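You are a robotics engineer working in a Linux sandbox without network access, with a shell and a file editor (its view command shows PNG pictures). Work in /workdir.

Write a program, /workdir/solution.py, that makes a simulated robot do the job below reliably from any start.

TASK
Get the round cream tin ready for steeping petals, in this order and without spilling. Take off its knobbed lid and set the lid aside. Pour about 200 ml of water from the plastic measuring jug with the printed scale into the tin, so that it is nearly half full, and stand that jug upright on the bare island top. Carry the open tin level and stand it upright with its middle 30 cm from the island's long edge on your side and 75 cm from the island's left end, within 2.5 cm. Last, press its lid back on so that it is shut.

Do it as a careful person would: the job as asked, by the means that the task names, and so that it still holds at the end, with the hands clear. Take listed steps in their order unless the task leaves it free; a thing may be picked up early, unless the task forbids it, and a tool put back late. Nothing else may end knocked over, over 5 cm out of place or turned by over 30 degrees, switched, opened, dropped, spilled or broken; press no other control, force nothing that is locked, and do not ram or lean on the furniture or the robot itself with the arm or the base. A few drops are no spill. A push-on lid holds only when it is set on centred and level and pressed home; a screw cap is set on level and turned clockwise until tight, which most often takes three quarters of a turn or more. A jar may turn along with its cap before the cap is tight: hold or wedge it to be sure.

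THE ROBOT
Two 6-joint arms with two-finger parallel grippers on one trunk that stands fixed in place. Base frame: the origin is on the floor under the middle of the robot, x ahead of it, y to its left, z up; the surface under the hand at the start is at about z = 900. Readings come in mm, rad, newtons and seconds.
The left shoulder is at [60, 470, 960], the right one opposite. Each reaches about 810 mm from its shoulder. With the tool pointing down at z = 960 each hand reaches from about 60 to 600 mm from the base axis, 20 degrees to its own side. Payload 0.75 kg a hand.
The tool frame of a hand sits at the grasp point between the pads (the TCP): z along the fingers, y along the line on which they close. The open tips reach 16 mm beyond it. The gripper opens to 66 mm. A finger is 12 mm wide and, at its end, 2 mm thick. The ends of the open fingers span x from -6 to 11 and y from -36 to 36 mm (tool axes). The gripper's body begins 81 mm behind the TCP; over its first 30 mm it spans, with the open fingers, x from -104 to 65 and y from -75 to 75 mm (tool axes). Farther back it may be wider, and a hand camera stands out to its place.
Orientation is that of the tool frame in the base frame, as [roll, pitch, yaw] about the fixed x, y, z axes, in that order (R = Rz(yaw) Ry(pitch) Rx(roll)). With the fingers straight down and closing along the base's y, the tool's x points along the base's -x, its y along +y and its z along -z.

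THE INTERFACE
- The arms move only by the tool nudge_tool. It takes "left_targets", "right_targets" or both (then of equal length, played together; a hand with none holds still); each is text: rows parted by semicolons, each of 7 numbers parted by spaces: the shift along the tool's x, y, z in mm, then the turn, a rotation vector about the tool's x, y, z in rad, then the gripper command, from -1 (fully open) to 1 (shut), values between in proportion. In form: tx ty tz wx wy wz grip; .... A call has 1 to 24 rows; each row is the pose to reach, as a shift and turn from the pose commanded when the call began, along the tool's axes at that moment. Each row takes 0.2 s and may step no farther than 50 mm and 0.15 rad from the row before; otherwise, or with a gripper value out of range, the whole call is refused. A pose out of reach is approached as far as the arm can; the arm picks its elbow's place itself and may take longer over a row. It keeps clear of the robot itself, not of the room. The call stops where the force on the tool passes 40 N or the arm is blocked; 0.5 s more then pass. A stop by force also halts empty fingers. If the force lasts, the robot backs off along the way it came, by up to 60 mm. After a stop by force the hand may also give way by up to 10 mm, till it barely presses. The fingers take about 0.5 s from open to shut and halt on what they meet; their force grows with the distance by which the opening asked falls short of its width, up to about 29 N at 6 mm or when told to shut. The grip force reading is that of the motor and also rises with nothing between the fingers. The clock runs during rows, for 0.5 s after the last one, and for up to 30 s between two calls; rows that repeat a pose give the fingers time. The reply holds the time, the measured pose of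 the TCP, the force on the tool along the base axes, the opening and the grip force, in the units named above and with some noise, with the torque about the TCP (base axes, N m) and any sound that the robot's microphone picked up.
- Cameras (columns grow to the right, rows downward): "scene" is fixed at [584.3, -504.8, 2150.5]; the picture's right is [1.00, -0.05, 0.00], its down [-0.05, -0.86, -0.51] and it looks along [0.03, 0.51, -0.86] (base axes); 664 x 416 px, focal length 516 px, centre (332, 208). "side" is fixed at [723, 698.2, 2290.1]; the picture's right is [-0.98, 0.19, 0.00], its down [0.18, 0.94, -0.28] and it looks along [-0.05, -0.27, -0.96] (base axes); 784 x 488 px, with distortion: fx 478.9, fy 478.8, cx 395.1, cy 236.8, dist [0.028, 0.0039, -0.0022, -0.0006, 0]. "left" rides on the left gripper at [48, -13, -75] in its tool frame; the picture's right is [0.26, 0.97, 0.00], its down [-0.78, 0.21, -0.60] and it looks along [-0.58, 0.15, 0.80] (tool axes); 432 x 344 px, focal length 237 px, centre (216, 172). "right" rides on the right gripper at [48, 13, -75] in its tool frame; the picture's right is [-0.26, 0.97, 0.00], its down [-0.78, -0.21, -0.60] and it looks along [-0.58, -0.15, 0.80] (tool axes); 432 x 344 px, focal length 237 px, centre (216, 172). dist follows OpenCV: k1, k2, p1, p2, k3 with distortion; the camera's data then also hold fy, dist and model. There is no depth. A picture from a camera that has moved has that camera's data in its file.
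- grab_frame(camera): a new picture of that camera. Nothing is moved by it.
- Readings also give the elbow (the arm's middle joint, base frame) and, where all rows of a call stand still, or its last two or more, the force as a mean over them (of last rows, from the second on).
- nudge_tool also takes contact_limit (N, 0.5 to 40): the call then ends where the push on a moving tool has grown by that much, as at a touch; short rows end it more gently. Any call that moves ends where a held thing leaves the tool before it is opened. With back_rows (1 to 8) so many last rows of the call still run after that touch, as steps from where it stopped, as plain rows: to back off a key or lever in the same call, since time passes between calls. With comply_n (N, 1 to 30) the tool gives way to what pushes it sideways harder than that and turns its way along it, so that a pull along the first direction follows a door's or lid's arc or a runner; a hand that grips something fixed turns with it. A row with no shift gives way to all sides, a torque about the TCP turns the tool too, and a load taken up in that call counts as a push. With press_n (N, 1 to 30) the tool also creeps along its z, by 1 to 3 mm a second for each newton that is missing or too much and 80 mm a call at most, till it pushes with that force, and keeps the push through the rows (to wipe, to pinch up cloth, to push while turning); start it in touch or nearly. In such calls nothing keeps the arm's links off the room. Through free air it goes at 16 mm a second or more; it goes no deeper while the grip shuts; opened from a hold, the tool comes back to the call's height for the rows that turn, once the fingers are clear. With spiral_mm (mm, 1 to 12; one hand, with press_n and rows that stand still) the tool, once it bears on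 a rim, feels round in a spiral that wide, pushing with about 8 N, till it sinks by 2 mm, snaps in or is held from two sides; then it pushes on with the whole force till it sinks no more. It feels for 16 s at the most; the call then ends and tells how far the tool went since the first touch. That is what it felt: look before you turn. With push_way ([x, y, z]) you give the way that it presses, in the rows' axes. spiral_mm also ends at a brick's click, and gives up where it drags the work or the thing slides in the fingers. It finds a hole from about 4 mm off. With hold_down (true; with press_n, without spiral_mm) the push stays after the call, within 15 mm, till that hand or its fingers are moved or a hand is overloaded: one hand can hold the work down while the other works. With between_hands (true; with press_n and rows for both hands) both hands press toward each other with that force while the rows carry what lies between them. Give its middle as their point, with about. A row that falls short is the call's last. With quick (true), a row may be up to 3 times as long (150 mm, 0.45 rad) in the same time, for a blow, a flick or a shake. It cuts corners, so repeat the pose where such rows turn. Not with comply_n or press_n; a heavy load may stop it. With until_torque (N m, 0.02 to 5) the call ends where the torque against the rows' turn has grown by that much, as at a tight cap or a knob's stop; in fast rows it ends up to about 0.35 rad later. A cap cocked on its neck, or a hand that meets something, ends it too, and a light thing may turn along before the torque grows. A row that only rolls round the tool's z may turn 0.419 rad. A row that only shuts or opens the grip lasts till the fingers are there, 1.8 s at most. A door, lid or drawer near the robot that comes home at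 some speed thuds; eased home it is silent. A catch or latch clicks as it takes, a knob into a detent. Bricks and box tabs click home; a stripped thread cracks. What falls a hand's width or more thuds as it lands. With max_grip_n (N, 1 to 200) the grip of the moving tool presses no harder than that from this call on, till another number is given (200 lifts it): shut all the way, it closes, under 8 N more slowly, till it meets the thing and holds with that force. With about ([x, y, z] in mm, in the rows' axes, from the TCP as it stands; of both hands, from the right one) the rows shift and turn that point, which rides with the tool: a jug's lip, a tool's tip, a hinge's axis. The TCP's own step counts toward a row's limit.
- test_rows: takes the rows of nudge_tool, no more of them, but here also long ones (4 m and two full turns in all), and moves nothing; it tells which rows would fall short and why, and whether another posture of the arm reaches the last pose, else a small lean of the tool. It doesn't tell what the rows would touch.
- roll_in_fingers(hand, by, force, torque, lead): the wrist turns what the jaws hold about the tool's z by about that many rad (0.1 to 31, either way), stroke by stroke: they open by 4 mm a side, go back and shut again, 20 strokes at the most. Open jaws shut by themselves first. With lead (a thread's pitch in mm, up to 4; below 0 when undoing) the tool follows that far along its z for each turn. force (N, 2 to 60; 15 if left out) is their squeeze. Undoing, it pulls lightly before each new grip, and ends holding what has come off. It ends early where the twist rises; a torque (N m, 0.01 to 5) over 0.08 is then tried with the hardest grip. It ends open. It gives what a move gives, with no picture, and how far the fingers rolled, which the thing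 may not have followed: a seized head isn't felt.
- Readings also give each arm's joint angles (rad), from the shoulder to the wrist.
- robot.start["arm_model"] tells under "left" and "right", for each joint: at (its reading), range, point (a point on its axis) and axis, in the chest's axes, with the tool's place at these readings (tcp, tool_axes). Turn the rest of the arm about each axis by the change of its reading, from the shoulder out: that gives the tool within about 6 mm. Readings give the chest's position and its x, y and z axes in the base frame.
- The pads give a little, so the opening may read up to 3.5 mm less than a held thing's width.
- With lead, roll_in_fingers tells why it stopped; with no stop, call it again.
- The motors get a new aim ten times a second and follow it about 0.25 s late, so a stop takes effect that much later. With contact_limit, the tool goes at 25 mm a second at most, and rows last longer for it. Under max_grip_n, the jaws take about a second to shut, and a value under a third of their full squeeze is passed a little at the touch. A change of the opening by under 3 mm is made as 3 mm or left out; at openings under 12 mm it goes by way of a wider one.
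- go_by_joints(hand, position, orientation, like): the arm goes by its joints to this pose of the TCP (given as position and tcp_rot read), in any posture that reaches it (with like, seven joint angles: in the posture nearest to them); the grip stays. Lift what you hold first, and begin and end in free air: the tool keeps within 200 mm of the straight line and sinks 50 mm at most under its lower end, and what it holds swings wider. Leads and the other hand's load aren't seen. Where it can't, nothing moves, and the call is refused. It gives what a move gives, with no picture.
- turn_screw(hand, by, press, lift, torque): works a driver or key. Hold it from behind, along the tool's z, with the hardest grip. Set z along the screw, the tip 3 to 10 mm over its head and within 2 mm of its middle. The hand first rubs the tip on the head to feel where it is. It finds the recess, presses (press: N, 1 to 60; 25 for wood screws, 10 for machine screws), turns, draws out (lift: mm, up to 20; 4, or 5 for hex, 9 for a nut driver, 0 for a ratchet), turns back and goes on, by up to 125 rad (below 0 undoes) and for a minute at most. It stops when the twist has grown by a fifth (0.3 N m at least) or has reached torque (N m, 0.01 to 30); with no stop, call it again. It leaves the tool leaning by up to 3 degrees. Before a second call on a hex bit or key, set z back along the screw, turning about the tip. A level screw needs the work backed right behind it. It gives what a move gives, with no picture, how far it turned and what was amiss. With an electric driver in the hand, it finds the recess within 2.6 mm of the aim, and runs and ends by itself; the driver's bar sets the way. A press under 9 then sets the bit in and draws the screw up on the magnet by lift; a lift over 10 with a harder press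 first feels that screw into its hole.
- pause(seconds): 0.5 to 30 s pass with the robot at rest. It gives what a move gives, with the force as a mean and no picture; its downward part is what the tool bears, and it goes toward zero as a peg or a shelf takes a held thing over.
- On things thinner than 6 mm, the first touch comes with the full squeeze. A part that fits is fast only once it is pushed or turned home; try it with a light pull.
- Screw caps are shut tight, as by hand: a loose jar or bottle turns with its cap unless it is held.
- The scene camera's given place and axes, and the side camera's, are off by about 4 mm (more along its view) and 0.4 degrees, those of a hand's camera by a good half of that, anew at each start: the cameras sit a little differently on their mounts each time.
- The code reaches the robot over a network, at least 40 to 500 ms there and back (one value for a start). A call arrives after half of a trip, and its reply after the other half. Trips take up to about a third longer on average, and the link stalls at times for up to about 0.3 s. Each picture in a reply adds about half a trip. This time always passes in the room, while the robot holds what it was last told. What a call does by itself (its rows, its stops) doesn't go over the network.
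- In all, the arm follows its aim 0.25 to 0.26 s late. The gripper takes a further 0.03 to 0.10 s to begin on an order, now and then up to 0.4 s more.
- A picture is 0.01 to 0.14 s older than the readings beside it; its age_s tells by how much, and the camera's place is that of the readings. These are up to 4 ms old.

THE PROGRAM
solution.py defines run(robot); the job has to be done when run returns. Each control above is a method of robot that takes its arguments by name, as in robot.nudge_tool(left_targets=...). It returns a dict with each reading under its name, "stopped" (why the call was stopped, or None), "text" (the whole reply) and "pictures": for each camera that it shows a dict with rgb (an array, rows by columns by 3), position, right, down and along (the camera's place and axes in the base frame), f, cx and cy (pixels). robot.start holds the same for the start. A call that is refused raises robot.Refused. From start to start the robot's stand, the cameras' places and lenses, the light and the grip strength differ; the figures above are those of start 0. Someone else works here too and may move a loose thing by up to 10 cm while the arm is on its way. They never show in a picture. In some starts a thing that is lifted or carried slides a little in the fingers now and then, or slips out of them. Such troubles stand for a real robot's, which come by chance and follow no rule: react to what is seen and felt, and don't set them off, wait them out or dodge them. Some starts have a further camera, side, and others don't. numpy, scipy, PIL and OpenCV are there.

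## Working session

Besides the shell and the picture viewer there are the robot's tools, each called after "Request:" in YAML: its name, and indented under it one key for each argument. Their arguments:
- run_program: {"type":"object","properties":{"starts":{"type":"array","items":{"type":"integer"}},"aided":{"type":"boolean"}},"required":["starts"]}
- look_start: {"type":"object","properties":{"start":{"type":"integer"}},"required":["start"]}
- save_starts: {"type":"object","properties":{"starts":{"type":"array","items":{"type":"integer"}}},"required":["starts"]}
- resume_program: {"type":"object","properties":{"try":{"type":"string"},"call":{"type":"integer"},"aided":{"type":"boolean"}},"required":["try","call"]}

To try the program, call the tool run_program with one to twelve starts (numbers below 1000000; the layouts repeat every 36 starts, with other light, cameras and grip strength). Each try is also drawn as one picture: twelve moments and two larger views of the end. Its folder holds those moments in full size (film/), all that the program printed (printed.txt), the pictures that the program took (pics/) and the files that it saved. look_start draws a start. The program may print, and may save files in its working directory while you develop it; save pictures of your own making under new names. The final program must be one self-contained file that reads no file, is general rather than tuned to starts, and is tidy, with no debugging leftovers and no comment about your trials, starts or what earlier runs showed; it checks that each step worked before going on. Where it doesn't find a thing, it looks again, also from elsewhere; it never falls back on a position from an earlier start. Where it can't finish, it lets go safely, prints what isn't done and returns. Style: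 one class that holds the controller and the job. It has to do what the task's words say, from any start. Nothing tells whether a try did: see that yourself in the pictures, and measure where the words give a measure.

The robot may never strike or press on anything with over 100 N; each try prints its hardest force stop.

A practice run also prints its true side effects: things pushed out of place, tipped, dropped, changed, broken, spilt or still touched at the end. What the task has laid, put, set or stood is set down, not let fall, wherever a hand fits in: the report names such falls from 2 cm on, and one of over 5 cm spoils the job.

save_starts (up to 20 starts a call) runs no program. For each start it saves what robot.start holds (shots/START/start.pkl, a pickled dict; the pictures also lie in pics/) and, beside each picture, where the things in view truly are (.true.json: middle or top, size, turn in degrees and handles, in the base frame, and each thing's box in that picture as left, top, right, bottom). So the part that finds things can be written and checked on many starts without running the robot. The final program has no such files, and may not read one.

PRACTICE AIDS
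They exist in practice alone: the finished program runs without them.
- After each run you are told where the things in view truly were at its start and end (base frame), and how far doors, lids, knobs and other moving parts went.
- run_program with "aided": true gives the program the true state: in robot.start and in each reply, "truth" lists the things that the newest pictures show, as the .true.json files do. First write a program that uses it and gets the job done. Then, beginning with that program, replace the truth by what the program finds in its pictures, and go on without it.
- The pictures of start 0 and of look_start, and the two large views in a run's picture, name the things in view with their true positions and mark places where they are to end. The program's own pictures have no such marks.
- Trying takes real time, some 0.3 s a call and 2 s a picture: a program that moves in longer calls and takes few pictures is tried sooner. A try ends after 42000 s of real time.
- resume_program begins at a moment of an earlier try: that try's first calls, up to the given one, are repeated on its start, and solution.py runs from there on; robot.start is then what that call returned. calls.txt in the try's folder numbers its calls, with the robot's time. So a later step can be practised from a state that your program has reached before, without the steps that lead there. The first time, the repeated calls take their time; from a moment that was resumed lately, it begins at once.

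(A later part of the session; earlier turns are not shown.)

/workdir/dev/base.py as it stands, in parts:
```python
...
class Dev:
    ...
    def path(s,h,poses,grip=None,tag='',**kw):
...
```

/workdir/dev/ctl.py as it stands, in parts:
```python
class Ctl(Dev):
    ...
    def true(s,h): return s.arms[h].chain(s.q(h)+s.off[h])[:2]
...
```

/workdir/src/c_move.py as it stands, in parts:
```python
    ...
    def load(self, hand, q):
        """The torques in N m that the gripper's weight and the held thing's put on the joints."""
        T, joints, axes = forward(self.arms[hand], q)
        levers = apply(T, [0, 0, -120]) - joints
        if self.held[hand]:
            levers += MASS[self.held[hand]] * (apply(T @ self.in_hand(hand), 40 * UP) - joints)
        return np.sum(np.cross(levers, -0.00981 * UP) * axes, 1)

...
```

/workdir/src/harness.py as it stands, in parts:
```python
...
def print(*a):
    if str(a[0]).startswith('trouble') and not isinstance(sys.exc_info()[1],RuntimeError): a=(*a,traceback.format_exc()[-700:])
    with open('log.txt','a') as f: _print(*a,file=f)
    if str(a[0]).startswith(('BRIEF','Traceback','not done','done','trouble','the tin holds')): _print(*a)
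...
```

Request:
run_program:
  starts: [20117,31542,47263,58390,61975,73408,84651,95836,106284,217593,328717,439062]

```text
start 20117: the program ran to its end; ended at 338 s after 177 calls; force stops 0; side effects: none; picture: runs/022_start20117/film.png
truly, at the start (base frame, mm): petal tin middle [410.0, 70.0, 940.0], turned -90.0 degrees; measuring jug middle [410.0, -165.0, 972.0], turned -90.0 degrees; island top top [710.0, 350.0, 900.0], turned -90.0 degrees; lid middle [410.0, 70.0, 988.0], turned -90.0 degrees; rose petal middle [336.0, -574.0, 903.0], turned -19.0 degrees; rose middle [420.0, -566.0, 926.0], turned -106.0 degrees; stem offcut middle [356.0, -620.0, 902.0], turned 175.0 degrees; short rose middle [468.0, -473.0, 932.0], turned -130.0 degrees; rose middle [442.0, -566.0, 925.0], turned -119.0 degrees; rose middle [476.0, -580.0, 942.0], turned -130.0 degrees; rose middle [446.0, -602.0, 920.0], turned -133.0 degrees; rose middle [488.0, -620.0, 929.0], turned -131.0 degrees; rose leaf middle [444.0, -689.0, 902.0], turned -101.0 degrees; rose leaf middle [490.0, -658.0, 902.0], turned 96.0 degrees; rose middle [505.0, -615.0, 928.0], turned -138.0 degrees; rose petal middle [587.0, -448.0, 902.0], turned 149.0 degrees
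truly, at the end (base frame, mm): petal tin middle [558.0, 203.0, 940.0], turned -78.0 degrees; measuring jug middle [408.0, -159.0, 972.0], turned -88.0 degrees; island top top [710.0, 350.0, 900.0], turned -90.0 degrees; lid middle [558.0, 203.0, 988.0], turned -70.0 degrees; rose middle [420.0, -566.0, 926.0], turned -106.0 degrees; short rose middle [468.0, -473.0, 932.0], turned -130.0 degrees; rose middle [476.0, -580.0, 942.0], turned -130.0 degrees; rose middle [442.0, -566.0, 925.0], turned -119.0 degrees; rose middle [446.0, -602.0, 920.0], turned -133.0 degrees; rose leaf middle [545.0, -183.0, 902.0], turned -61.0 degrees; rose petal middle [587.0, -448.0, 902.0], turned 149.0 degrees; petal bowl middle [630.0, 380.0, 934.0], turned -90.0 degrees; rose middle [488.0, -620.0, 929.0], turned -131.0 degrees; rose petal middle [612.0, -404.0, 902.0], turned -4.0 degrees; stem offcut middle [612.0, -222.0, 903.0], turned -124.0 degrees; rose middle [505.0, -615.0, 928.0], turned -138.0 degrees
truly, parts that move: kitchen scale tare button slides from 0 (shut) to 2 (open) mm: -0 at the start, -0 to -0 on the way, -0 at the end
the tin holds about 202 ml
done

start 31542: the program ran to its end; ended at 363 s after 178 calls; force stops 0; side effects: none; picture: runs/022_start31542/film.png
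truly, at the start (base frame, mm): petal tin middle [410.0, 70.0, 940.0], turned -90.0 degrees; measuring jug middle [410.0, -165.0, 972.0], turned -90.0 degrees; island top top [710.0, 350.0, 900.0], turned -90.0 degrees; lid middle [410.0, 70.0, 988.0], turned -90.0 degrees; rose petal middle [336.0, -574.0, 903.0], turned -19.0 degrees; rose middle [420.0, -566.0, 926.0], turned -106.0 degrees; stem offcut middle [356.0, -620.0, 902.0], turned 175.0 degrees; short rose middle [468.0, -473.0, 932.0], turned -130.0 degrees; rose middle [442.0, -566.0, 925.0], turned -119.0 degrees; rose middle [476.0, -580.0, 942.0], turned -130.0 degrees; rose middle [446.0, -602.0, 920.0], turned -133.0 degrees; rose middle [488.0, -620.0, 929.0], turned -131.0 degrees; rose leaf middle [444.0, -689.0, 902.0], turned -101.0 degrees; rose leaf middle [490.0, -658.0, 902.0], turned 96.0 degrees; rose middle [505.0, -615.0, 928.0], turned -138.0 degrees; rose petal middle [587.0, -448.0, 902.0], turned 149.0 degrees
truly, at the end (base frame, mm): petal tin middle [553.0, 203.0, 940.0], turned -73.0 degrees; measuring jug middle [408.0, -159.0, 972.0], turned -90.0 degrees; island top top [710.0, 350.0, 900.0], turned -90.0 degrees; lid middle [554.0, 203.0, 987.0], turned -69.0 degrees; rose middle [420.0, -566.0, 926.0], turned -106.0 degrees; short rose middle [468.0, -473.0, 932.0], turned -130.0 degrees; rose middle [476.0, -580.0, 942.0], turned -130.0 degrees; rose leaf middle [540.0, 337.0, 901.0], turned 76.0 degrees; rose middle [442.0, -566.0, 925.0], turned -119.0 degrees; rose leaf middle [545.0, -183.0, 902.0], turned -61.0 degrees; rose middle [446.0, -602.0, 920.0], turned -133.0 degrees; petal bowl middle [630.0, 380.0, 934.0], turned -90.0 degrees; rose petal middle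 [587.0, -448.0, 902.0], turned 149.0 degrees; rose middle [488.0, -620.0, 929.0], turned -131.0 degrees; rose petal middle [612.0, -404.0, 902.0], turned -4.0 degrees; stem offcut middle [612.0, -222.0, 903.0], turned -124.0 degrees
truly, parts that move: top left island unit drawer slides from 0 (shut) to 475 (open) mm: 0 at the start, 0 to 0 on the way, 0 at the end
the tin holds about 209 ml
done

start 47263: the program ran to its end; ended at 361 s after 177 calls; force stops 0; side effects: none; picture: runs/022_start47263/film.png
truly, at the start (base frame, mm): petal tin middle [410.0, 70.0, 940.0], turned -90.0 degrees; measuring jug middle [410.0, -165.0, 972.0], turned -90.0 degrees; island top top [710.0, 350.0, 900.0], turned -90.0 degrees; lid middle [410.0, 70.0, 988.0], turned -90.0 degrees; rose petal middle [336.0, -574.0, 903.0], turned -19.0 degrees; rose middle [420.0, -566.0, 926.0], turned -106.0 degrees; short rose middle [468.0, -473.0, 932.0], turned -130.0 degrees; rose middle [442.0, -566.0, 925.0], turned -119.0 degrees; rose middle [476.0, -580.0, 942.0], turned -130.0 degrees; rose middle [446.0, -602.0, 920.0], turned -133.0 degrees; rose middle [488.0, -620.0, 929.0], turned -131.0 degrees; rose leaf middle [444.0, -689.0, 902.0], turned -101.0 degrees; rose leaf middle [490.0, -658.0, 902.0], turned 96.0 degrees; rose middle [505.0, -615.0, 928.0], turned -138.0 degrees; rose leaf middle [547.0, -622.0, 901.0], turned -46.0 degrees; rose petal middle [587.0, -448.0, 902.0], turned 149.0 degrees
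truly, at the end (base frame, mm): petal tin middle [555.0, 208.0, 940.0], turned -80.0 degrees; measuring jug middle [411.0, -162.0, 972.0], turned -89.0 degrees; island top top [710.0, 350.0, 900.0], turned -90.0 degrees; lid middle [555.0, 208.0, 988.0], turned -69.0 degrees; rose middle [420.0, -566.0, 926.0], turned -106.0 degrees; short rose middle [468.0, -473.0, 932.0], turned -130.0 degrees; rose middle [476.0, -580.0, 942.0], turned -130.0 degrees; rose middle [442.0, -566.0, 925.0], turned -119.0 degrees; rose leaf middle [545.0, -183.0, 902.0], turned -61.0 degrees; rose middle [446.0, -602.0, 920.0], turned -133.0 degrees; petal bowl middle [630.0, 380.0, 934.0], turned -90.0 degrees; rose petal middle [587.0, -448.0, 902.0], turned 149.0 degrees; rose middle [488.0, -620.0, 929.0], turned -131.0 degrees; stem offcut middle [612.0, -222.0, 903.0], turned -124.0 degrees; rose petal middle [612.0, -404.0, 902.0], turned -4.0 degrees; rose middle [505.0, -615.0, 928.0], turned -138.0 degrees
the tin holds about 205 ml
done

start 58390: the program ran to its end; ended at 342 s after 175 calls; force stops 0; side effects: none; picture: runs/022_start58390/film.png
truly, at the start (base frame, mm): petal tin middle [410.0, -30.0, 940.0], turned -90.0 degrees; measuring jug middle [410.0, -265.0, 972.0], turned -90.0 degrees; island top top [710.0, 250.0, 900.0], turned -90.0 degrees; lid middle [410.0, -30.0, 988.0], turned -90.0 degrees; rose middle [420.0, -666.0, 926.0], turned -106.0 degrees; short rose middle [468.0, -573.0, 932.0], turned -130.0 degrees; rose petal middle [336.0, -674.0, 903.0], turned -19.0 degrees; rose middle [442.0, -666.0, 925.0], turned -119.0 degrees; rose middle [476.0, -680.0, 942.0], turned -130.0 degrees; rose middle [446.0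, -702.0, 920.0], turned -133.0 degrees; stem offcut middle [356.0, -720.0, 902.0], turned 175.0 degrees; rose middle [488.0, -720.0, 929.0], turned -131.0 degrees; rose petal middle [587.0, -548.0, 902.0], turned 149.0 degrees; rose middle [505.0, -715.0, 928.0], turned -138.0 degrees; rose leaf middle [545.0, -283.0, 902.0], turned -61.0 degrees; rose petal middle [612.0, -504.0, 902.0], turned -4.0 degrees
truly, at the end (base frame, mm): petal tin middle [555.0, 100.0, 940.0], turned -84.0 degrees; measuring jug middle [410.0, -259.0, 972.0], turned -89.0 degrees; island top top [710.0, 250.0, 900.0], turned -90.0 degrees; lid middle [555.0, 100.0, 988.0], turned -71.0 degrees; rose leaf middle [545.0, -283.0, 902.0], turned -61.0 degrees; rose leaf middle [540.0, 237.0, 901.0], turned 76.0 degrees; rose middle [420.0, -666.0, 926.0], turned -106.0 degrees; short rose middle [468.0, -573.0, 932.0], turned -130.0 degrees; rose petal middle [568.0, -184.0, 903.0], turned 19.0 degrees; petal bowl middle [630.0, 280.0, 934.0], turned -90.0 degrees; stem offcut middle [612.0, -322.0, 903.0], turned -124.0 degrees; rose middle [476.0, -680.0, 942.0], turned -130.0 degrees; gift card middle [580.0, 480.0, 900.0], turned -86.0 degrees; rose middle [442.0, -666.0, 925.0], turned -119.0 degrees; stem offcut middle [530.0, -87.0, 903.0], turned 59.0 degrees; bud vase middle [400.0, 650.0, 975.0], turned -90.0 degrees
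truly, parts that move: kitchen scale tare button slides from 0 (shut) to 2 (open) mm: -0 at the start, -0 to -0 on the way, -0 at the end
the tin holds about 209 ml
done

start 61975: the program ran to its end; ended at 291 s after 174 calls; force stops 0; side effects: none; picture: runs/022_start61975/film.png
truly, at the start (base frame, mm): petal tin middle [410.0, 70.0, 940.0], turned -90.0 degrees; measuring jug middle [410.0, -165.0, 972.0], turned -90.0 degrees; island top top [710.0, 350.0, 900.0], turned -90.0 degrees; lid middle [410.0, 70.0, 988.0], turned -90.0 degrees; rose petal middle [336.0, -574.0, 903.0], turned -19.0 degrees; rose middle [420.0, -566.0, 926.0], turned -106.0 degrees; stem offcut middle [356.0, -620.0, 902.0], turned 175.0 degrees; short rose middle [468.0, -473.0, 932.0], turned -130.0 degrees; rose middle [442.0, -566.0, 925.0], turned -119.0 degrees; rose middle [476.0, -580.0, 942.0], turned -130.0 degrees; rose middle [446.0, -602.0, 920.0], turned -133.0 degrees; rose middle [488.0, -620.0, 929.0], turned -131.0 degrees; rose leaf middle [444.0, -689.0, 902.0], turned -101.0 degrees; rose leaf middle [490.0, -658.0, 902.0], turned 96.0 degrees; rose middle [505.0, -615.0, 928.0], turned -138.0 degrees; rose petal middle [587.0, -448.0, 902.0], turned 149.0 degrees
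truly, at the end (base frame, mm): petal tin middle [555.0, 194.0, 940.0], turned -66.0 degrees; measuring jug middle [405.0, -162.0, 972.0], turned -91.0 degrees; island top top [710.0, 350.0, 900.0], turned -90.0 degrees; lid middle [555.0, 194.0, 988.0], turned -69.0 degrees; rose middle [420.0, -566.0, 926.0], turned -106.0 degrees; short rose middle [468.0, -473.0, 932.0], turned -130.0 degrees; rose middle [476.0, -580.0, 942.0], turned -130.0 degrees; rose middle [442.0, -566.0, 925.0], turned -119.0 degrees; rose leaf middle [540.0, 337.0, 901.0], turned 76.0 degrees; rose leaf middle [545.0, -183.0, 902.0], turned -61.0 degrees; rose middle [446.0, -602.0, 920.0], turned -133.0 degrees; rose petal middle [587.0, -448.0, 902.0], turned 149.0 degrees; rose middle [488.0, -620.0, 929.0], turned -131.0 degrees; rose petal middle [612.0, -404.0, 902.0], turned -4.0 degrees; petal bowl middle [630.0, 380.0, 934.0], turned -90.0 degrees; stem offcut middle [612.0, -222.0, 903.0], turned -124.0 degrees
truly, parts that move: kitchen scale tare button slides from 0 (shut) to 2 (open) mm: -0 at the start, -0 to -0 on the way, -0 at the end
the tin holds about 212 ml
done

start 73408: the program ran to its end; ended at 347 s after 174 calls; force stops 0; side effects: none; picture: runs/022_start73408/film.png
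truly, at the start (base frame, mm): petal tin middle [410.0, 70.0, 940.0], turned -90.0 degrees; measuring jug middle [410.0, -165.0, 972.0], turned -90.0 degrees; island top top [710.0, 350.0, 900.0], turned -90.0 degrees; lid middle [410.0, 70.0, 988.0], turned -90.0 degrees; rose petal middle [336.0, -574.0, 903.0], turned -19.0 degrees; rose middle [420.0, -566.0, 926.0], turned -106.0 degrees; stem offcut middle [356.0, -620.0, 902.0], turned 175.0 degrees; short rose middle [468.0, -473.0, 932.0], turned -130.0 degrees; rose middle [442.0, -566.0, 925.0], turned -119.0 degrees; rose middle [476.0, -580.0, 942.0], turned -130.0 degrees; rose middle [446.0, -602.0, 920.0], turned -133.0 degrees; rose middle [488.0, -620.0, 929.0], turned -131.0 degrees; rose leaf middle [444.0, -689.0, 902.0], turned -101.0 degrees; rose leaf middle [490.0, -658.0, 902.0], turned 96.0 degrees; rose middle [505.0, -615.0, 928.0], turned -138.0 degrees; rose petal middle [587.0, -448.0, 902.0], turned 149.0 degrees
truly, at the end (base frame, mm): petal tin middle [551.0, 202.0, 940.0], turned -75.0 degrees; measuring jug middle [415.0, -162.0, 972.0], turned -90.0 degrees; island top top [710.0, 350.0, 900.0], turned -90.0 degrees; lid middle [551.0, 202.0, 988.0], turned -69.0 degrees; rose middle [420.0, -566.0, 926.0], turned -106.0 degrees; short rose middle [468.0, -473.0, 932.0], turned -130.0 degrees; rose middle [476.0, -580.0, 942.0], turned -130.0 degrees; rose leaf middle [540.0, 337.0, 901.0], turned 76.0 degrees; rose middle [442.0, -566.0, 925.0], turned -119.0 degrees; rose leaf middle [545.0, -183.0, 902.0], turned -61.0 degrees; rose middle [446.0, -602.0, 920.0], turned -133.0 degrees; petal bowl middle [630.0, 380.0, 934.0], turned -90.0 degrees; rose petal middle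 [587.0, -448.0, 902.0], turned 149.0 degrees; rose middle [488.0, -620.0, 929.0], turned -131.0 degrees; rose petal middle [612.0, -404.0, 902.0], turned -4.0 degrees; stem offcut middle [612.0, -222.0, 903.0], turned -124.0 degrees
truly, parts that move: kitchen scale tare button slides from 0 (shut) to 2 (open) mm: -0 at the start, -0 to -0 on the way, -0 at the end
the tin holds about 212 ml
done

start 84651: the program ran to its end; ended at 290 s after 174 calls; force stops 0; side effects: none; picture: runs/022_start84651/film.png
truly, at the start (base frame, mm): petal tin middle [410.0, 70.0, 940.0], turned -90.0 degrees; measuring jug middle [410.0, -165.0, 972.0], turned -90.0 degrees; island top top [710.0, 350.0, 900.0], turned -90.0 degrees; lid middle [410.0, 70.0, 988.0], turned -90.0 degrees; rose petal middle [336.0, -574.0, 903.0], turned -19.0 degrees; rose middle [420.0, -566.0, 926.0], turned -106.0 degrees; short rose middle [468.0, -473.0, 932.0], turned -130.0 degrees; stem offcut middle [356.0, -620.0, 902.0], turned 175.0 degrees; rose middle [442.0, -566.0, 925.0], turned -119.0 degrees; rose middle [476.0, -580.0, 942.0], turned -130.0 degrees; rose middle [446.0, -602.0, 920.0], turned -133.0 degrees; rose middle [488.0, -620.0, 929.0], turned -131.0 degrees; rose leaf middle [444.0, -689.0, 902.0], turned -101.0 degrees; rose leaf middle [490.0, -658.0, 902.0], turned 96.0 degrees; rose middle [505.0, -615.0, 928.0], turned -138.0 degrees; rose petal middle [587.0, -448.0, 902.0], turned 149.0 degrees
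truly, at the end (base frame, mm): petal tin middle [554.0, 201.0, 940.0], turned -82.0 degrees; measuring jug middle [411.0, -160.0, 972.0], turned -90.0 degrees; island top top [710.0, 350.0, 900.0], turned -90.0 degrees; lid middle [554.0, 201.0, 988.0], turned -70.0 degrees; rose middle [420.0, -566.0, 926.0], turned -106.0 degrees; short rose middle [468.0, -473.0, 932.0], turned -130.0 degrees; rose middle [476.0, -580.0, 942.0], turned -130.0 degrees; rose middle [442.0, -566.0, 925.0], turned -119.0 degrees; rose leaf middle [540.0, 337.0, 901.0], turned 76.0 degrees; rose middle [446.0, -602.0, 920.0], turned -133.0 degrees; rose leaf middle [545.0, -183.0, 902.0], turned -61.0 degrees; rose petal middle [587.0, -448.0, 902.0], turned 149.0 degrees; rose middle [488.0, -620.0, 929.0], turned -131.0 degrees; petal bowl middle [630.0, 380.0, 934.0], turned -90.0 degrees; rose petal middle [612.0, -404.0, 902.0], turned -4.0 degrees; stem offcut middle [612.0, -222.0, 903.0], turned -124.0 degrees
truly, parts that move: kitchen scale tare button slides from 0 (shut) to 2 (open) mm: -0 at the start, -0 to -0 on the way, -0 at the end
the tin holds about 209 ml
done

start 95836: the program ran to its end; ended at 290 s after 174 calls; force stops 0; side effects: none; picture: runs/022_start95836/film.png
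truly, at the start (base frame, mm): petal tin middle [410.0, 70.0, 940.0], turned -90.0 degrees; measuring jug middle [410.0, -165.0, 972.0], turned -90.0 degrees; island top top [710.0, 350.0, 900.0], turned -90.0 degrees; lid middle [410.0, 70.0, 988.0], turned -90.0 degrees; rose petal middle [336.0, -574.0, 903.0], turned -19.0 degrees; rose middle [420.0, -566.0, 926.0], turned -106.0 degrees; stem offcut middle [356.0, -620.0, 902.0], turned 175.0 degrees; short rose middle [468.0, -473.0, 932.0], turned -130.0 degrees; rose middle [442.0, -566.0, 925.0], turned -119.0 degrees; rose middle [476.0, -580.0, 942.0], turned -130.0 degrees; rose middle [446.0, -602.0, 920.0], turned -133.0 degrees; rose middle [488.0, -620.0, 929.0], turned -131.0 degrees; rose leaf middle [444.0, -689.0, 902.0], turned -101.0 degrees; rose leaf middle [490.0, -658.0, 902.0], turned 96.0 degrees; rose middle [505.0, -615.0, 928.0], turned -138.0 degrees; rose petal middle [587.0, -448.0, 902.0], turned 149.0 degrees
truly, at the end (base frame, mm): petal tin middle [554.0, 199.0, 940.0], turned -75.0 degrees; measuring jug middle [411.0, -162.0, 972.0], turned -91.0 degrees; island top top [710.0, 350.0, 900.0], turned -90.0 degrees; lid middle [554.0, 199.0, 988.0], turned -70.0 degrees; rose middle [420.0, -566.0, 926.0], turned -106.0 degrees; short rose middle [468.0, -473.0, 932.0], turned -130.0 degrees; rose middle [476.0, -580.0, 942.0], turned -130.0 degrees; rose middle [442.0, -566.0, 925.0], turned -119.0 degrees; rose leaf middle [540.0, 337.0, 901.0], turned 76.0 degrees; rose middle [446.0, -602.0, 920.0], turned -133.0 degrees; rose leaf middle [545.0, -183.0, 902.0], turned -61.0 degrees; petal bowl middle [630.0, 380.0, 934.0], turned -90.0 degrees; rose petal middle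 [587.0, -448.0, 902.0], turned 149.0 degrees; rose middle [488.0, -620.0, 929.0], turned -131.0 degrees; rose petal middle [612.0, -404.0, 902.0], turned -4.0 degrees; stem offcut middle [612.0, -222.0, 903.0], turned -124.0 degrees
truly, parts that move: kitchen scale tare button slides from 0 (shut) to 2 (open) mm: -0 at the start, -0 to -0 on the way, -0 at the end; top left island unit drawer slides from 0 (shut) to 475 (open) mm: 0 at the start, 0 to 0 on the way, 0 at the end
the tin holds about 212 ml
done

start 106284: the program ran to its end; ended at 328 s after 182 calls; force stops 0; side effects: none; picture: runs/022_start106284/film.png
truly, at the start (base frame, mm): petal tin middle [410.0, 70.0, 940.0], turned -90.0 degrees; measuring jug middle [410.0, -165.0, 972.0], turned -90.0 degrees; island top top [710.0, 350.0, 900.0], turned -90.0 degrees; lid middle [410.0, 70.0, 988.0], turned -90.0 degrees; rose petal middle [336.0, -574.0, 903.0], turned -19.0 degrees; rose middle [420.0, -566.0, 926.0], turned -106.0 degrees; stem offcut middle [356.0, -620.0, 902.0], turned 175.0 degrees; short rose middle [468.0, -473.0, 932.0], turned -130.0 degrees; rose middle [442.0, -566.0, 925.0], turned -119.0 degrees; rose middle [476.0, -580.0, 942.0], turned -130.0 degrees; rose middle [446.0, -602.0, 920.0], turned -133.0 degrees; rose middle [488.0, -620.0, 929.0], turned -131.0 degrees; rose leaf middle [490.0, -658.0, 902.0], turned 96.0 degrees; rose middle [505.0, -615.0, 928.0], turned -138.0 degrees; rose petal middle [587.0, -448.0, 902.0], turned 149.0 degrees; rose leaf middle [547.0, -622.0, 901.0], turned -46.0 degrees
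truly, at the end (base frame, mm): petal tin middle [553.0, 202.0, 940.0], turned -78.0 degrees; measuring jug middle [412.0, -159.0, 972.0], turned -90.0 degrees; island top top [710.0, 350.0, 900.0], turned -90.0 degrees; lid middle [553.0, 202.0, 988.0], turned -69.0 degrees; rose middle [420.0, -566.0, 926.0], turned -106.0 degrees; short rose middle [468.0, -473.0, 932.0], turned -130.0 degrees; rose middle [476.0, -580.0, 942.0], turned -130.0 degrees; rose middle [442.0, -566.0, 925.0], turned -119.0 degrees; rose leaf middle [540.0, 337.0, 901.0], turned 76.0 degrees; rose middle [446.0, -602.0, 920.0], turned -133.0 degrees; rose leaf middle [545.0, -183.0, 902.0], turned -61.0 degrees; petal bowl middle [630.0, 380.0, 934.0], turned -90.0 degrees; rose petal middle [587.0, -448.0, 902.0], turned 149.0 degrees; rose middle [488.0, -620.0, 929.0], turned -131.0 degrees; rose petal middle [612.0, -404.0, 902.0], turned -4.0 degrees; stem offcut middle [612.0, -222.0, 903.0], turned -124.0 degrees
truly, parts that move: kitchen scale tare button slides from 0 (shut) to 2 (open) mm: -0 at the start, -0 to -0 on the way, -0 at the end; top left island unit drawer slides from 0 (shut) to 475 (open) mm: 0 at the start, 0 to 0 on the way, 0 at the end
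the tin holds about 212 ml
done

start 217593: the program ran to its end; ended at 301 s after 174 calls; force stops 0; side effects: none; picture: runs/022_start217593/film.png
truly, at the start (base frame, mm): petal tin middle [410.0, 70.0, 940.0], turned -90.0 degrees; measuring jug middle [410.0, -165.0, 972.0], turned -90.0 degrees; island top top [710.0, 350.0, 900.0], turned -90.0 degrees; lid middle [410.0, 70.0, 988.0], turned -90.0 degrees; rose petal middle [336.0, -574.0, 903.0], turned -19.0 degrees; rose middle [420.0, -566.0, 926.0], turned -106.0 degrees; stem offcut middle [356.0, -620.0, 902.0], turned 175.0 degrees; short rose middle [468.0, -473.0, 932.0], turned -130.0 degrees; rose middle [442.0, -566.0, 925.0], turned -119.0 degrees; rose middle [476.0, -580.0, 942.0], turned -130.0 degrees; rose middle [446.0, -602.0, 920.0], turned -133.0 degrees; rose middle [488.0, -620.0, 929.0], turned -131.0 degrees; rose leaf middle [444.0, -689.0, 902.0], turned -101.0 degrees; rose leaf middle [490.0, -658.0, 902.0], turned 96.0 degrees; rose middle [505.0, -615.0, 928.0], turned -138.0 degrees; rose petal middle [587.0, -448.0, 902.0], turned 149.0 degrees
truly, at the end (base frame, mm): petal tin middle [555.0, 203.0, 940.0], turned -81.0 degrees; measuring jug middle [410.0, -162.0, 972.0], turned -90.0 degrees; island top top [710.0, 350.0, 900.0], turned -90.0 degrees; lid middle [555.0, 203.0, 988.0], turned -69.0 degrees; rose middle [420.0, -566.0, 926.0], turned -106.0 degrees; short rose middle [468.0, -473.0, 932.0], turned -130.0 degrees; rose leaf middle [540.0, 337.0, 901.0], turned 76.0 degrees; rose middle [476.0, -580.0, 942.0], turned -130.0 degrees; rose middle [442.0, -566.0, 925.0], turned -119.0 degrees; rose middle [446.0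, -602.0, 920.0], turned -133.0 degrees; rose leaf middle [545.0, -183.0, 902.0], turned -61.0 degrees; petal bowl middle [630.0, 380.0, 934.0], turned -90.0 degrees; rose petal middle [587.0, -448.0, 902.0], turned 149.0 degrees; rose middle [488.0, -620.0, 929.0], turned -131.0 degrees; rose petal middle [612.0, -404.0, 902.0], turned -4.0 degrees; stem offcut middle [612.0, -222.0, 903.0], turned -124.0 degrees
truly, parts that move: kitchen scale tare button slides from 0 (shut) to 2 (open) mm: -0 at the start, -0 to -0 on the way, -0 at the end
the tin holds about 219 ml
done

start 328717: the program ran to its end; ended at 321 s after 184 calls; force stops 0; side effects: none; picture: runs/022_start328717/film.png
truly, at the start (base frame, mm): petal tin middle [410.0, 70.0, 940.0], turned -90.0 degrees; measuring jug middle [410.0, -165.0, 972.0], turned -90.0 degrees; island top top [710.0, 350.0, 900.0], turned -90.0 degrees; lid middle [410.0, 70.0, 988.0], turned -90.0 degrees; rose petal middle [336.0, -574.0, 903.0], turned -19.0 degrees; rose middle [420.0, -566.0, 926.0], turned -106.0 degrees; stem offcut middle [356.0, -620.0, 902.0], turned 175.0 degrees; short rose middle [468.0, -473.0, 932.0], turned -130.0 degrees; rose middle [442.0, -566.0, 925.0], turned -119.0 degrees; rose middle [476.0, -580.0, 942.0], turned -130.0 degrees; rose middle [446.0, -602.0, 920.0], turned -133.0 degrees; rose middle [488.0, -620.0, 929.0], turned -131.0 degrees; rose leaf middle [444.0, -689.0, 902.0], turned -101.0 degrees; rose leaf middle [490.0, -658.0, 902.0], turned 96.0 degrees; rose middle [505.0, -615.0, 928.0], turned -138.0 degrees; rose petal middle [587.0, -448.0, 902.0], turned 149.0 degrees
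truly, at the end (base frame, mm): petal tin middle [558.0, 205.0, 940.0], turned -84.0 degrees; measuring jug middle [410.0, -158.0, 972.0], turned -90.0 degrees; island top top [710.0, 350.0, 900.0], turned -90.0 degrees; lid middle [558.0, 205.0, 988.0], turned -70.0 degrees; rose middle [420.0, -566.0, 926.0], turned -106.0 degrees; short rose middle [468.0, -473.0, 932.0], turned -130.0 degrees; rose middle [476.0, -580.0, 942.0], turned -130.0 degrees; rose leaf middle [540.0, 337.0, 901.0], turned 76.0 degrees; rose middle [442.0, -566.0, 925.0], turned -119.0 degrees; rose middle [446.0, -602.0, 920.0], turned -133.0 degrees; rose leaf middle [545.0, -183.0, 902.0], turned -61.0 degrees; petal bowl middle [630.0, 380.0, 934.0], turned -90.0 degrees; rose petal middle [587.0, -448.0, 902.0], turned 149.0 degrees; rose middle [488.0, -620.0, 929.0], turned -131.0 degrees; rose petal middle [612.0, -404.0, 902.0], turned -4.0 degrees; stem offcut middle [612.0, -222.0, 903.0], turned -124.0 degrees
truly, parts that move: kitchen scale tare button slides from 0 (shut) to 2 (open) mm: -0 at the start, -0 to -0 on the way, -0 at the end; top left island unit drawer slides from 0 (shut) to 475 (open) mm: 0 at the start, 0 to 0 on the way, 0 at the end
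the tin holds about 209 ml
done

start 439062: the program ran to its end; ended at 357 s after 215 calls; force stops 0; side effects: none; picture: runs/022_start439062/film.png
truly, at the start (base frame, mm): petal tin middle [410.0, 70.0, 940.0], turned -90.0 degrees; measuring jug middle [410.0, -165.0, 972.0], turned -90.0 degrees; island top top [710.0, 350.0, 900.0], turned -90.0 degrees; lid middle [410.0, 70.0, 988.0], turned -90.0 degrees; rose petal middle [336.0, -574.0, 903.0], turned -19.0 degrees; rose middle [420.0, -566.0, 926.0], turned -106.0 degrees; stem offcut middle [356.0, -620.0, 902.0], turned 175.0 degrees; short rose middle [468.0, -473.0, 932.0], turned -130.0 degrees; rose middle [442.0, -566.0, 925.0], turned -119.0 degrees; rose middle [476.0, -580.0, 942.0], turned -130.0 degrees; rose middle [446.0, -602.0, 920.0], turned -133.0 degrees; rose middle [488.0, -620.0, 929.0], turned -131.0 degrees; rose leaf middle [444.0, -689.0, 902.0], turned -101.0 degrees; rose leaf middle [490.0, -658.0, 902.0], turned 96.0 degrees; rose middle [505.0, -615.0, 928.0], turned -138.0 degrees; rose petal middle [587.0, -448.0, 902.0], turned 149.0 degrees
truly, at the end (base frame, mm): petal tin middle [553.0, 196.0, 940.0], turned -77.0 degrees; measuring jug middle [409.0, -161.0, 972.0], turned -90.0 degrees; island top top [710.0, 350.0, 900.0], turned -90.0 degrees; lid middle [554.0, 196.0, 987.0], turned -69.0 degrees; rose middle [420.0, -566.0, 926.0], turned -106.0 degrees; short rose middle [468.0, -473.0, 932.0], turned -130.0 degrees; rose middle [476.0, -580.0, 942.0], turned -130.0 degrees; rose middle [442.0, -566.0, 925.0], turned -119.0 degrees; rose leaf middle [540.0, 337.0, 901.0], turned 76.0 degrees; rose leaf middle [545.0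, -183.0, 902.0], turned -61.0 degrees; rose middle [446.0, -602.0, 920.0], turned -133.0 degrees; rose petal middle [587.0, -448.0, 902.0], turned 149.0 degrees; petal bowl middle [630.0, 380.0, 934.0], turned -90.0 degrees; rose middle [488.0, -620.0, 929.0], turned -131.0 degrees; rose petal middle [612.0, -404.0, 902.0], turned -4.0 degrees; stem offcut middle [612.0, -222.0, 903.0], turned -124.0 degrees
truly, parts that move: kitchen scale tare button slides from 0 (shut) to 2 (open) mm: -0 at the start, -0 to -0 on the way, -0 at the end
the tin holds about 209 ml
trouble: the lid slipped out of the fingers
trouble: the lid slipped out of the fingers
done
```

View /workdir/runs/022_start439062/film.png

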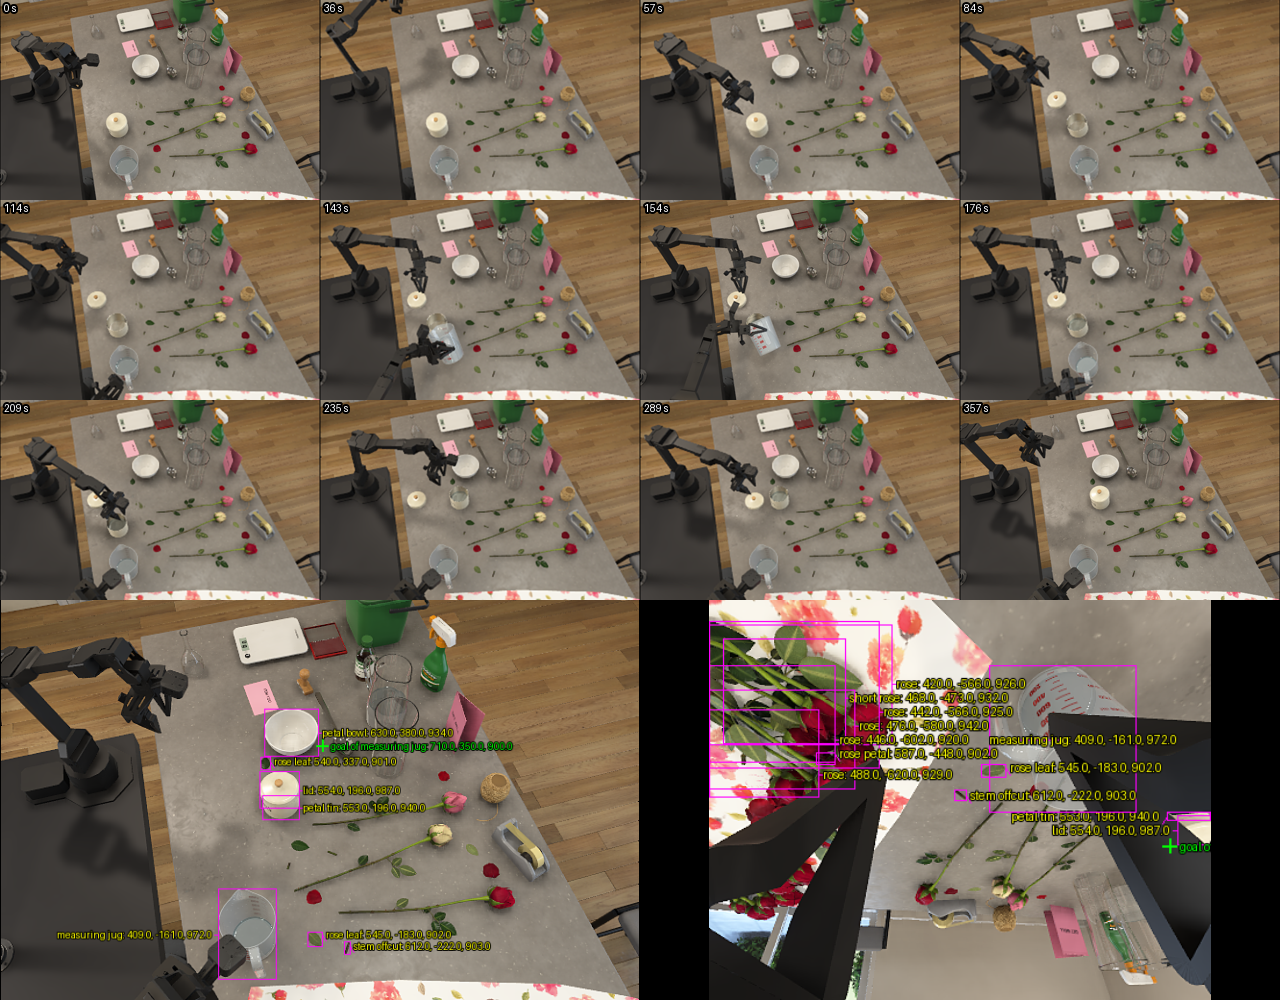

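```bash
cd /workdir; cmp solution.py final_022.py && echo same; ls runs/022_start439062 runs/022_start439062/film; ls runs/022_start20117/pics | grep png | tr '\n' ' '; echo; sed -n 1,3p runs/022_start439062/calls.txt | cut -c1-200; grep -n -i "left the tool\|thud\|snap\|pop" runs/022_start439062/calls.txt | cut -c1-220
```

```text
same
runs/022_start439062:
calls.txt
film
film.png
pics
printed.txt
solution.py

runs/022_start439062/film:
00_0s.png
01_36s.png
02_57s.png
03_84s.png
04_114s.png
05_143s.png
06_154s.png
07_176s.png
08_209s.png
09_235s.png
10_289s.png
11_357s.png
000_left.png 000_right.png 000_scene.png 000_side.png 003_side.png 004_side.png 007_left.png 010_left.png 014_left.png 018_left.png 022_left.png 026_left.png 028_left.png 033_left.png 034_side.png 035_scene.png 037_left.png 040_left.png 042_left.png 048_left.png 052_left.png 060_left.png 064_right.png 068_right.png 072_right.png 074_right.png 077_left.png 081_right.png 084_right.png 089_side.png 090_scene.png 091_left.png 094_left.png 096_side.png 097_scene.png 098_left.png 100_left.png 101_side.png 102_scene.png 103_left.png 105_side.png 106_scene.png 107_left.png 108_left.png 110_side.png 111_scene.png 112_left.png 113_left.png 115_side.png 116_scene.png 117_left.png 118_left.png 120_side.png 121_scene.png 122_left.png 123_left.png 128_side.png 129_scene.png 137_right.png 139_left.png 141_left.png 144_left.png 147_left.png 151_side.png 153_scene.png 154_left.png 156_side.png 157_scene.png 158_left.png 160_side.png 161_scene.png 162_left.png 168_left.png 171_left.png 173_left.png 175_left.png 177_left.png 182_left.png 188_right.png 189_right.png 190_left.png 192_right.png 193_right.png 194_left.png 204_right.png 
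1 0.8 s go_by_joints
2 1.6 s go_by_joints
3 1.6 s grab_frame
```

```bash
cd /workdir && python3 - <<'E'
import json,glob
for s in (0,1,2):
    for f in sorted(glob.glob(f'shots/{s}/**/*scene*.true.json',recursive=True))[:1]:
        t=json.load(open(f)); t=t if isinstance(t,list) else t.get('things',t)
        print(s,[{k:v for k,v in x.items() if k!='box'} for x in t if 'island' in x['name'] or x['name'] in('petal tin',)])
import cv2,numpy as np,os,re
ims=[]
for d in sorted(glob.glob('runs/022_start*'),key=lambda f:int(f.split('start')[1]))[:12]:
    P=sorted(glob.glob(d+'/pics/*.png')); names=[os.path.basename(p) for p in P]
    # the right-hand picture of the jug after pouring is followed by the left-hand picture of the tin
    k=[i for i,n in enumerate(names) if n.endswith('right.png') and 110<int(n[:3])<165][0]
    a,b=cv2.imread(P[k]),cv2.imread(P[k+1]); im=np.hstack([a[20:300,70:350],b[20:300,70:350]]); cv2.putText(im,d.split('start')[1],(4,18),0,.6,(0,255,255),2); ims.append(im)
cv2.imwrite('v/water022.jpg',np.vstack([np.hstack(ims[i:i+3]) for i in range(0,12,3)]),[1,90])
E
```

```text
0 [{'name': 'petal tin', 'centre': [410.0, 70.0, 940.0], 'size': [96.0, 96.0, 80.0], 'yaw': -90.0, 'tilt': 0, 'foot_top_z': [900.0, 980.0]}, {'name': 'island top', 'top': [710.0, 350.0, 900.0], 'size': [1140.0, 880.0], 'yaw': -90.0}]
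1 [{'name': 'petal tin', 'centre': [410.0, 70.0, 940.0], 'size': [96.0, 96.0, 80.0], 'yaw': -90.0, 'tilt': 0, 'foot_top_z': [900.0, 980.0]}, {'name': 'island top', 'top': [710.0, 350.0, 900.0], 'size': [1140.0, 880.0], 'yaw': -90.0}]
2 [{'name': 'petal tin', 'centre': [410.0, -30.0, 940.0], 'size': [96.0, 96.0, 80.0], 'yaw': -90.0, 'tilt': 0, 'foot_top_z': [900.0, 980.0]}, {'name': 'island top', 'top': [710.0, 250.0, 900.0], 'size': [1140.0, 880.0], 'yaw': -90.0}, {'name': 'top left island unit drawer', 'centre': [492.0, 500.0, 779.0], 'handles': [[247.0, 500.0, 797.0]], 'moves': 'slides', 'axis': [-1.0, 0.0, 0.0], 'now': 0.0, 'shut_open': [0.0, 475.0]}]
```

View /workdir/v/water022.jpg

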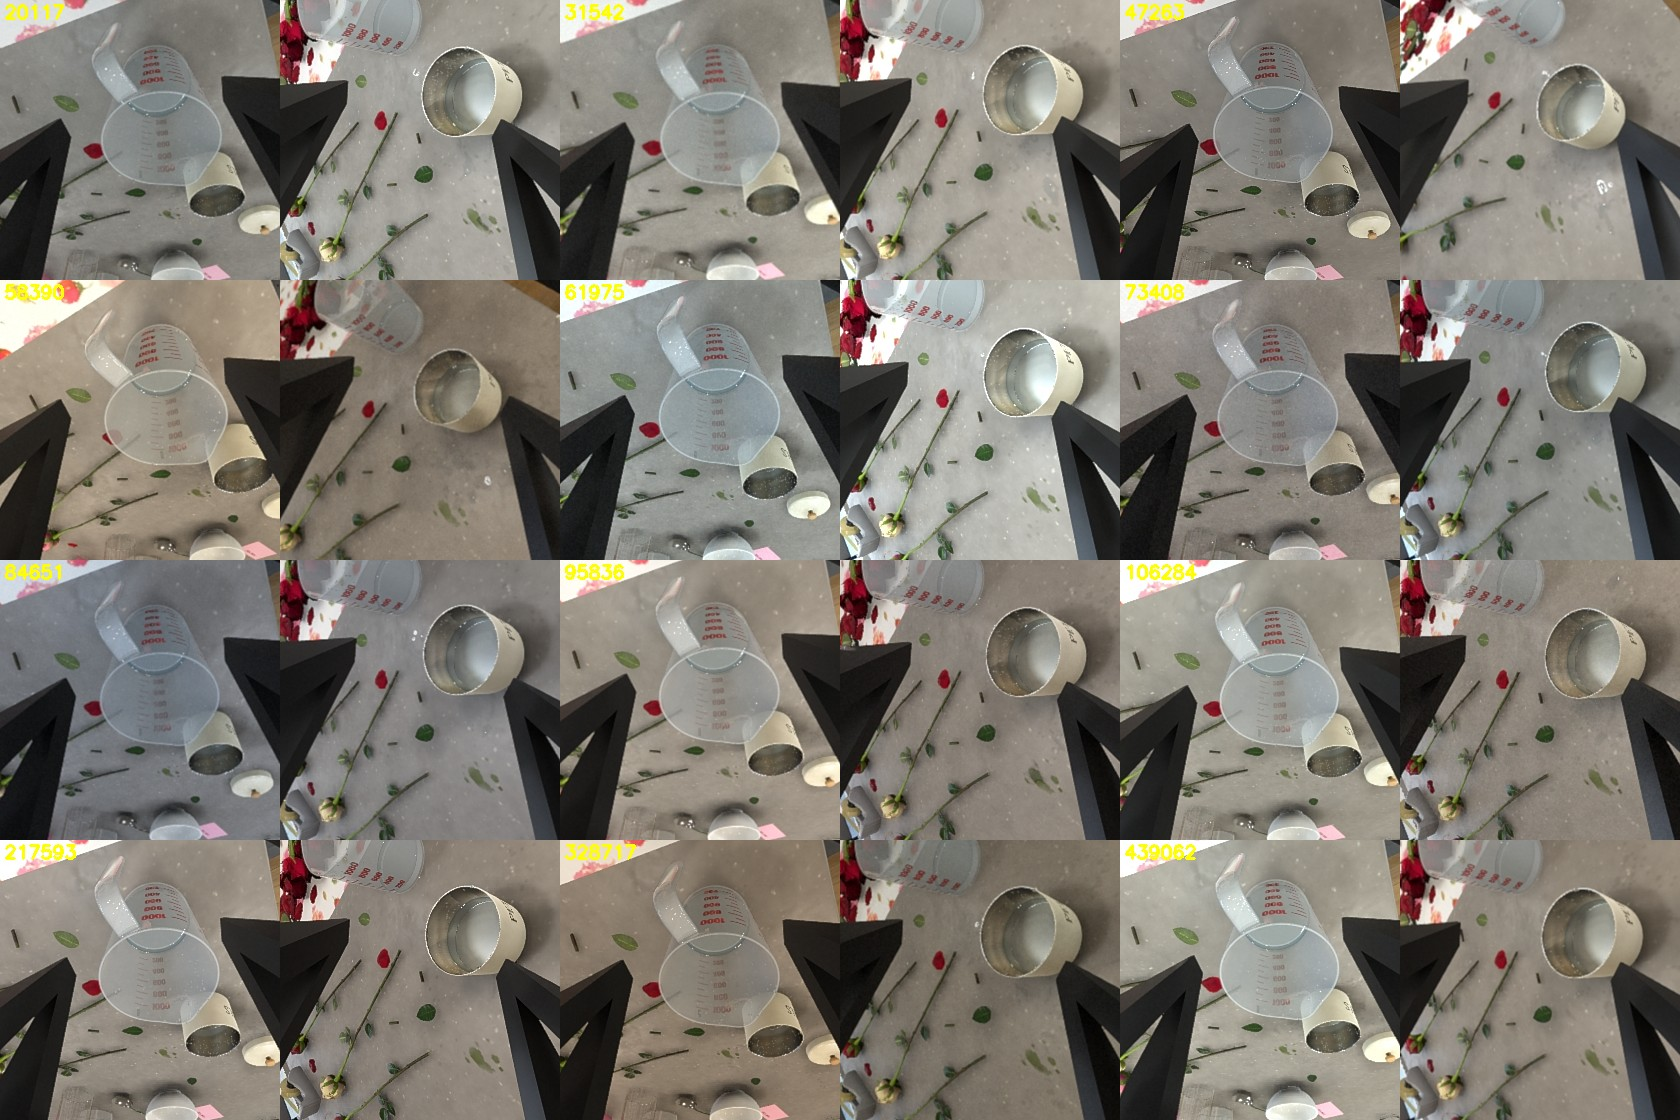

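```bash
cd /workdir && python3 - <<'E'
import cv2,numpy as np,glob,os
ims=[]
for s in (20117,47263,84651):
    P=sorted(glob.glob(f'runs/022_start{s}/pics/*.png')); N=[os.path.basename(p) for p in P]
    k=[i for i,n in enumerate(N) if n.endswith('right.png') and 110<int(n[:3])<165][0]
    r=[i for i,n in enumerate(N) if n.endswith('right.png') and int(n[:3])>0][0]
    b=[i for i,n in enumerate(N) if n.endswith('left.png') and i>r][0]
    ims.append(np.vstack([cv2.resize(cv2.imread(P[i])[40:240,150:340],None,fx=2,fy=2,interpolation=cv2.INTER_CUBIC) for i in (b,k+1)]))
cv2.imwrite('v/specks.jpg',np.hstack(ims),[1,92])
E
```

```text
(no output)
```

View /workdir/v/specks.jpg

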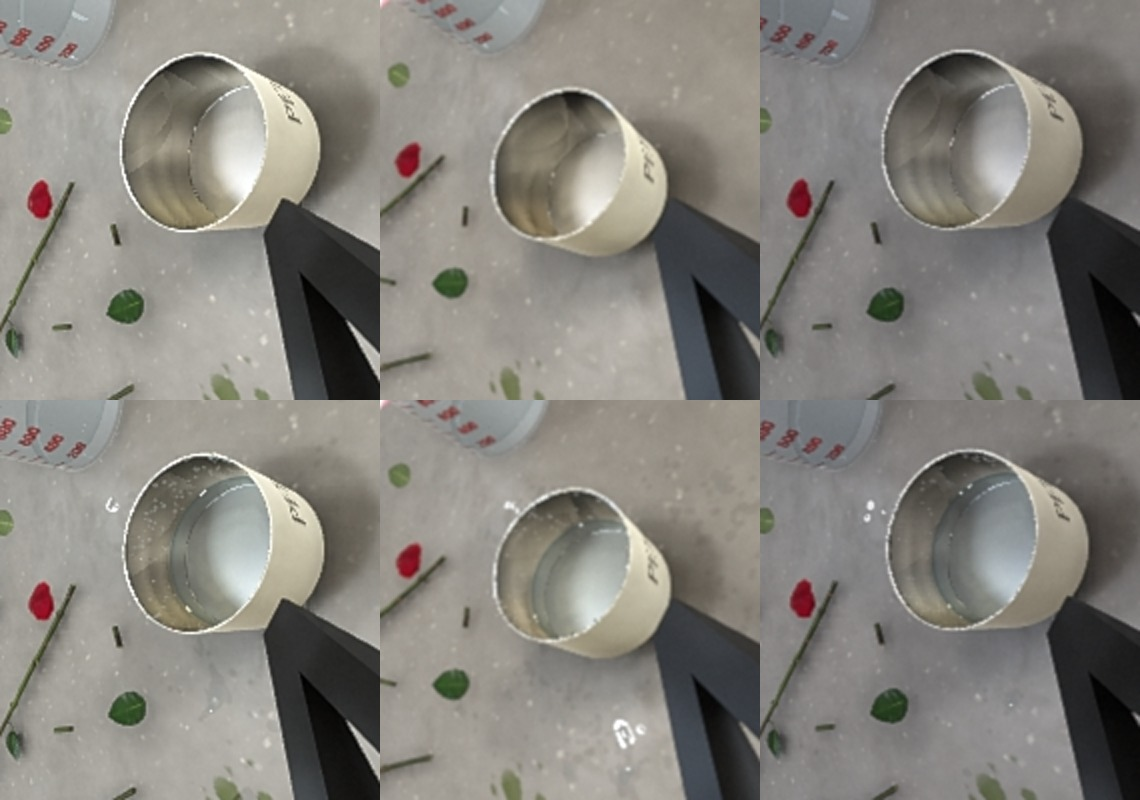

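View /workdir/start0/pics/000_side.png

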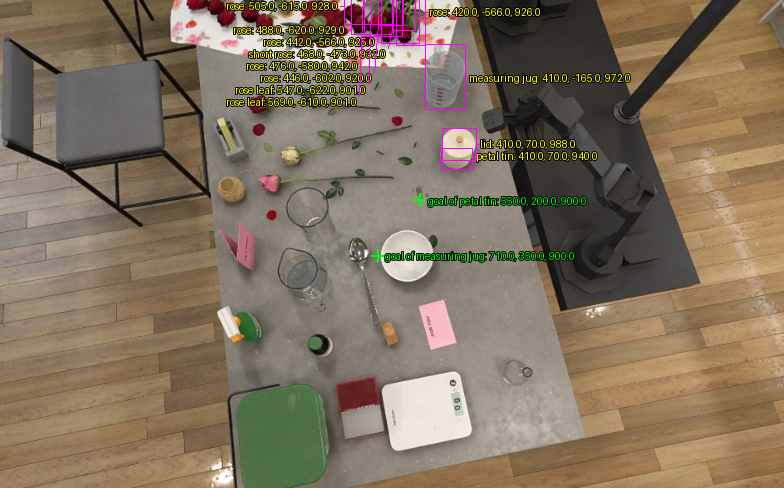

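```bash
cd /workdir && python3 - <<'E'
import cv2,numpy as np,glob,os
rows=[]
for s in (47263,58390):
    P=sorted(glob.glob(f'runs/022_start{s}/pics/*left.png')); N=[int(os.path.basename(p)[:3]) for p in P]
    R=sorted(int(os.path.basename(p)[:3]) for p in glob.glob(f'runs/022_start{s}/pics/*right.png'))
    lo=[r for r in R if r<100][-1]; hi=[r for r in R if r>110][0]
    sel=[(n,p) for n,p in zip(N,P) if lo<n<hi and n+1 not in N][2:]
    sel=sel[:5]+[(n,p) for n,p in zip(N,P) if n>hi][:1]
    ims=[]
    for n,p in sel:
        im=cv2.resize(cv2.imread(p)[10:260,110:360],None,fx=1.3,fy=1.3,interpolation=cv2.INTER_CUBIC); cv2.putText(im,f'{s} {n}',(4,18),0,.6,(0,255,255),2); ims.append(im)
    ims+= [0*ims[0]]*(6-len(ims)); rows.append(np.hstack(ims))
cv2.imwrite('v/pourseq.jpg',np.vstack(rows),[1,92])
E
```

```text
(no output)
```

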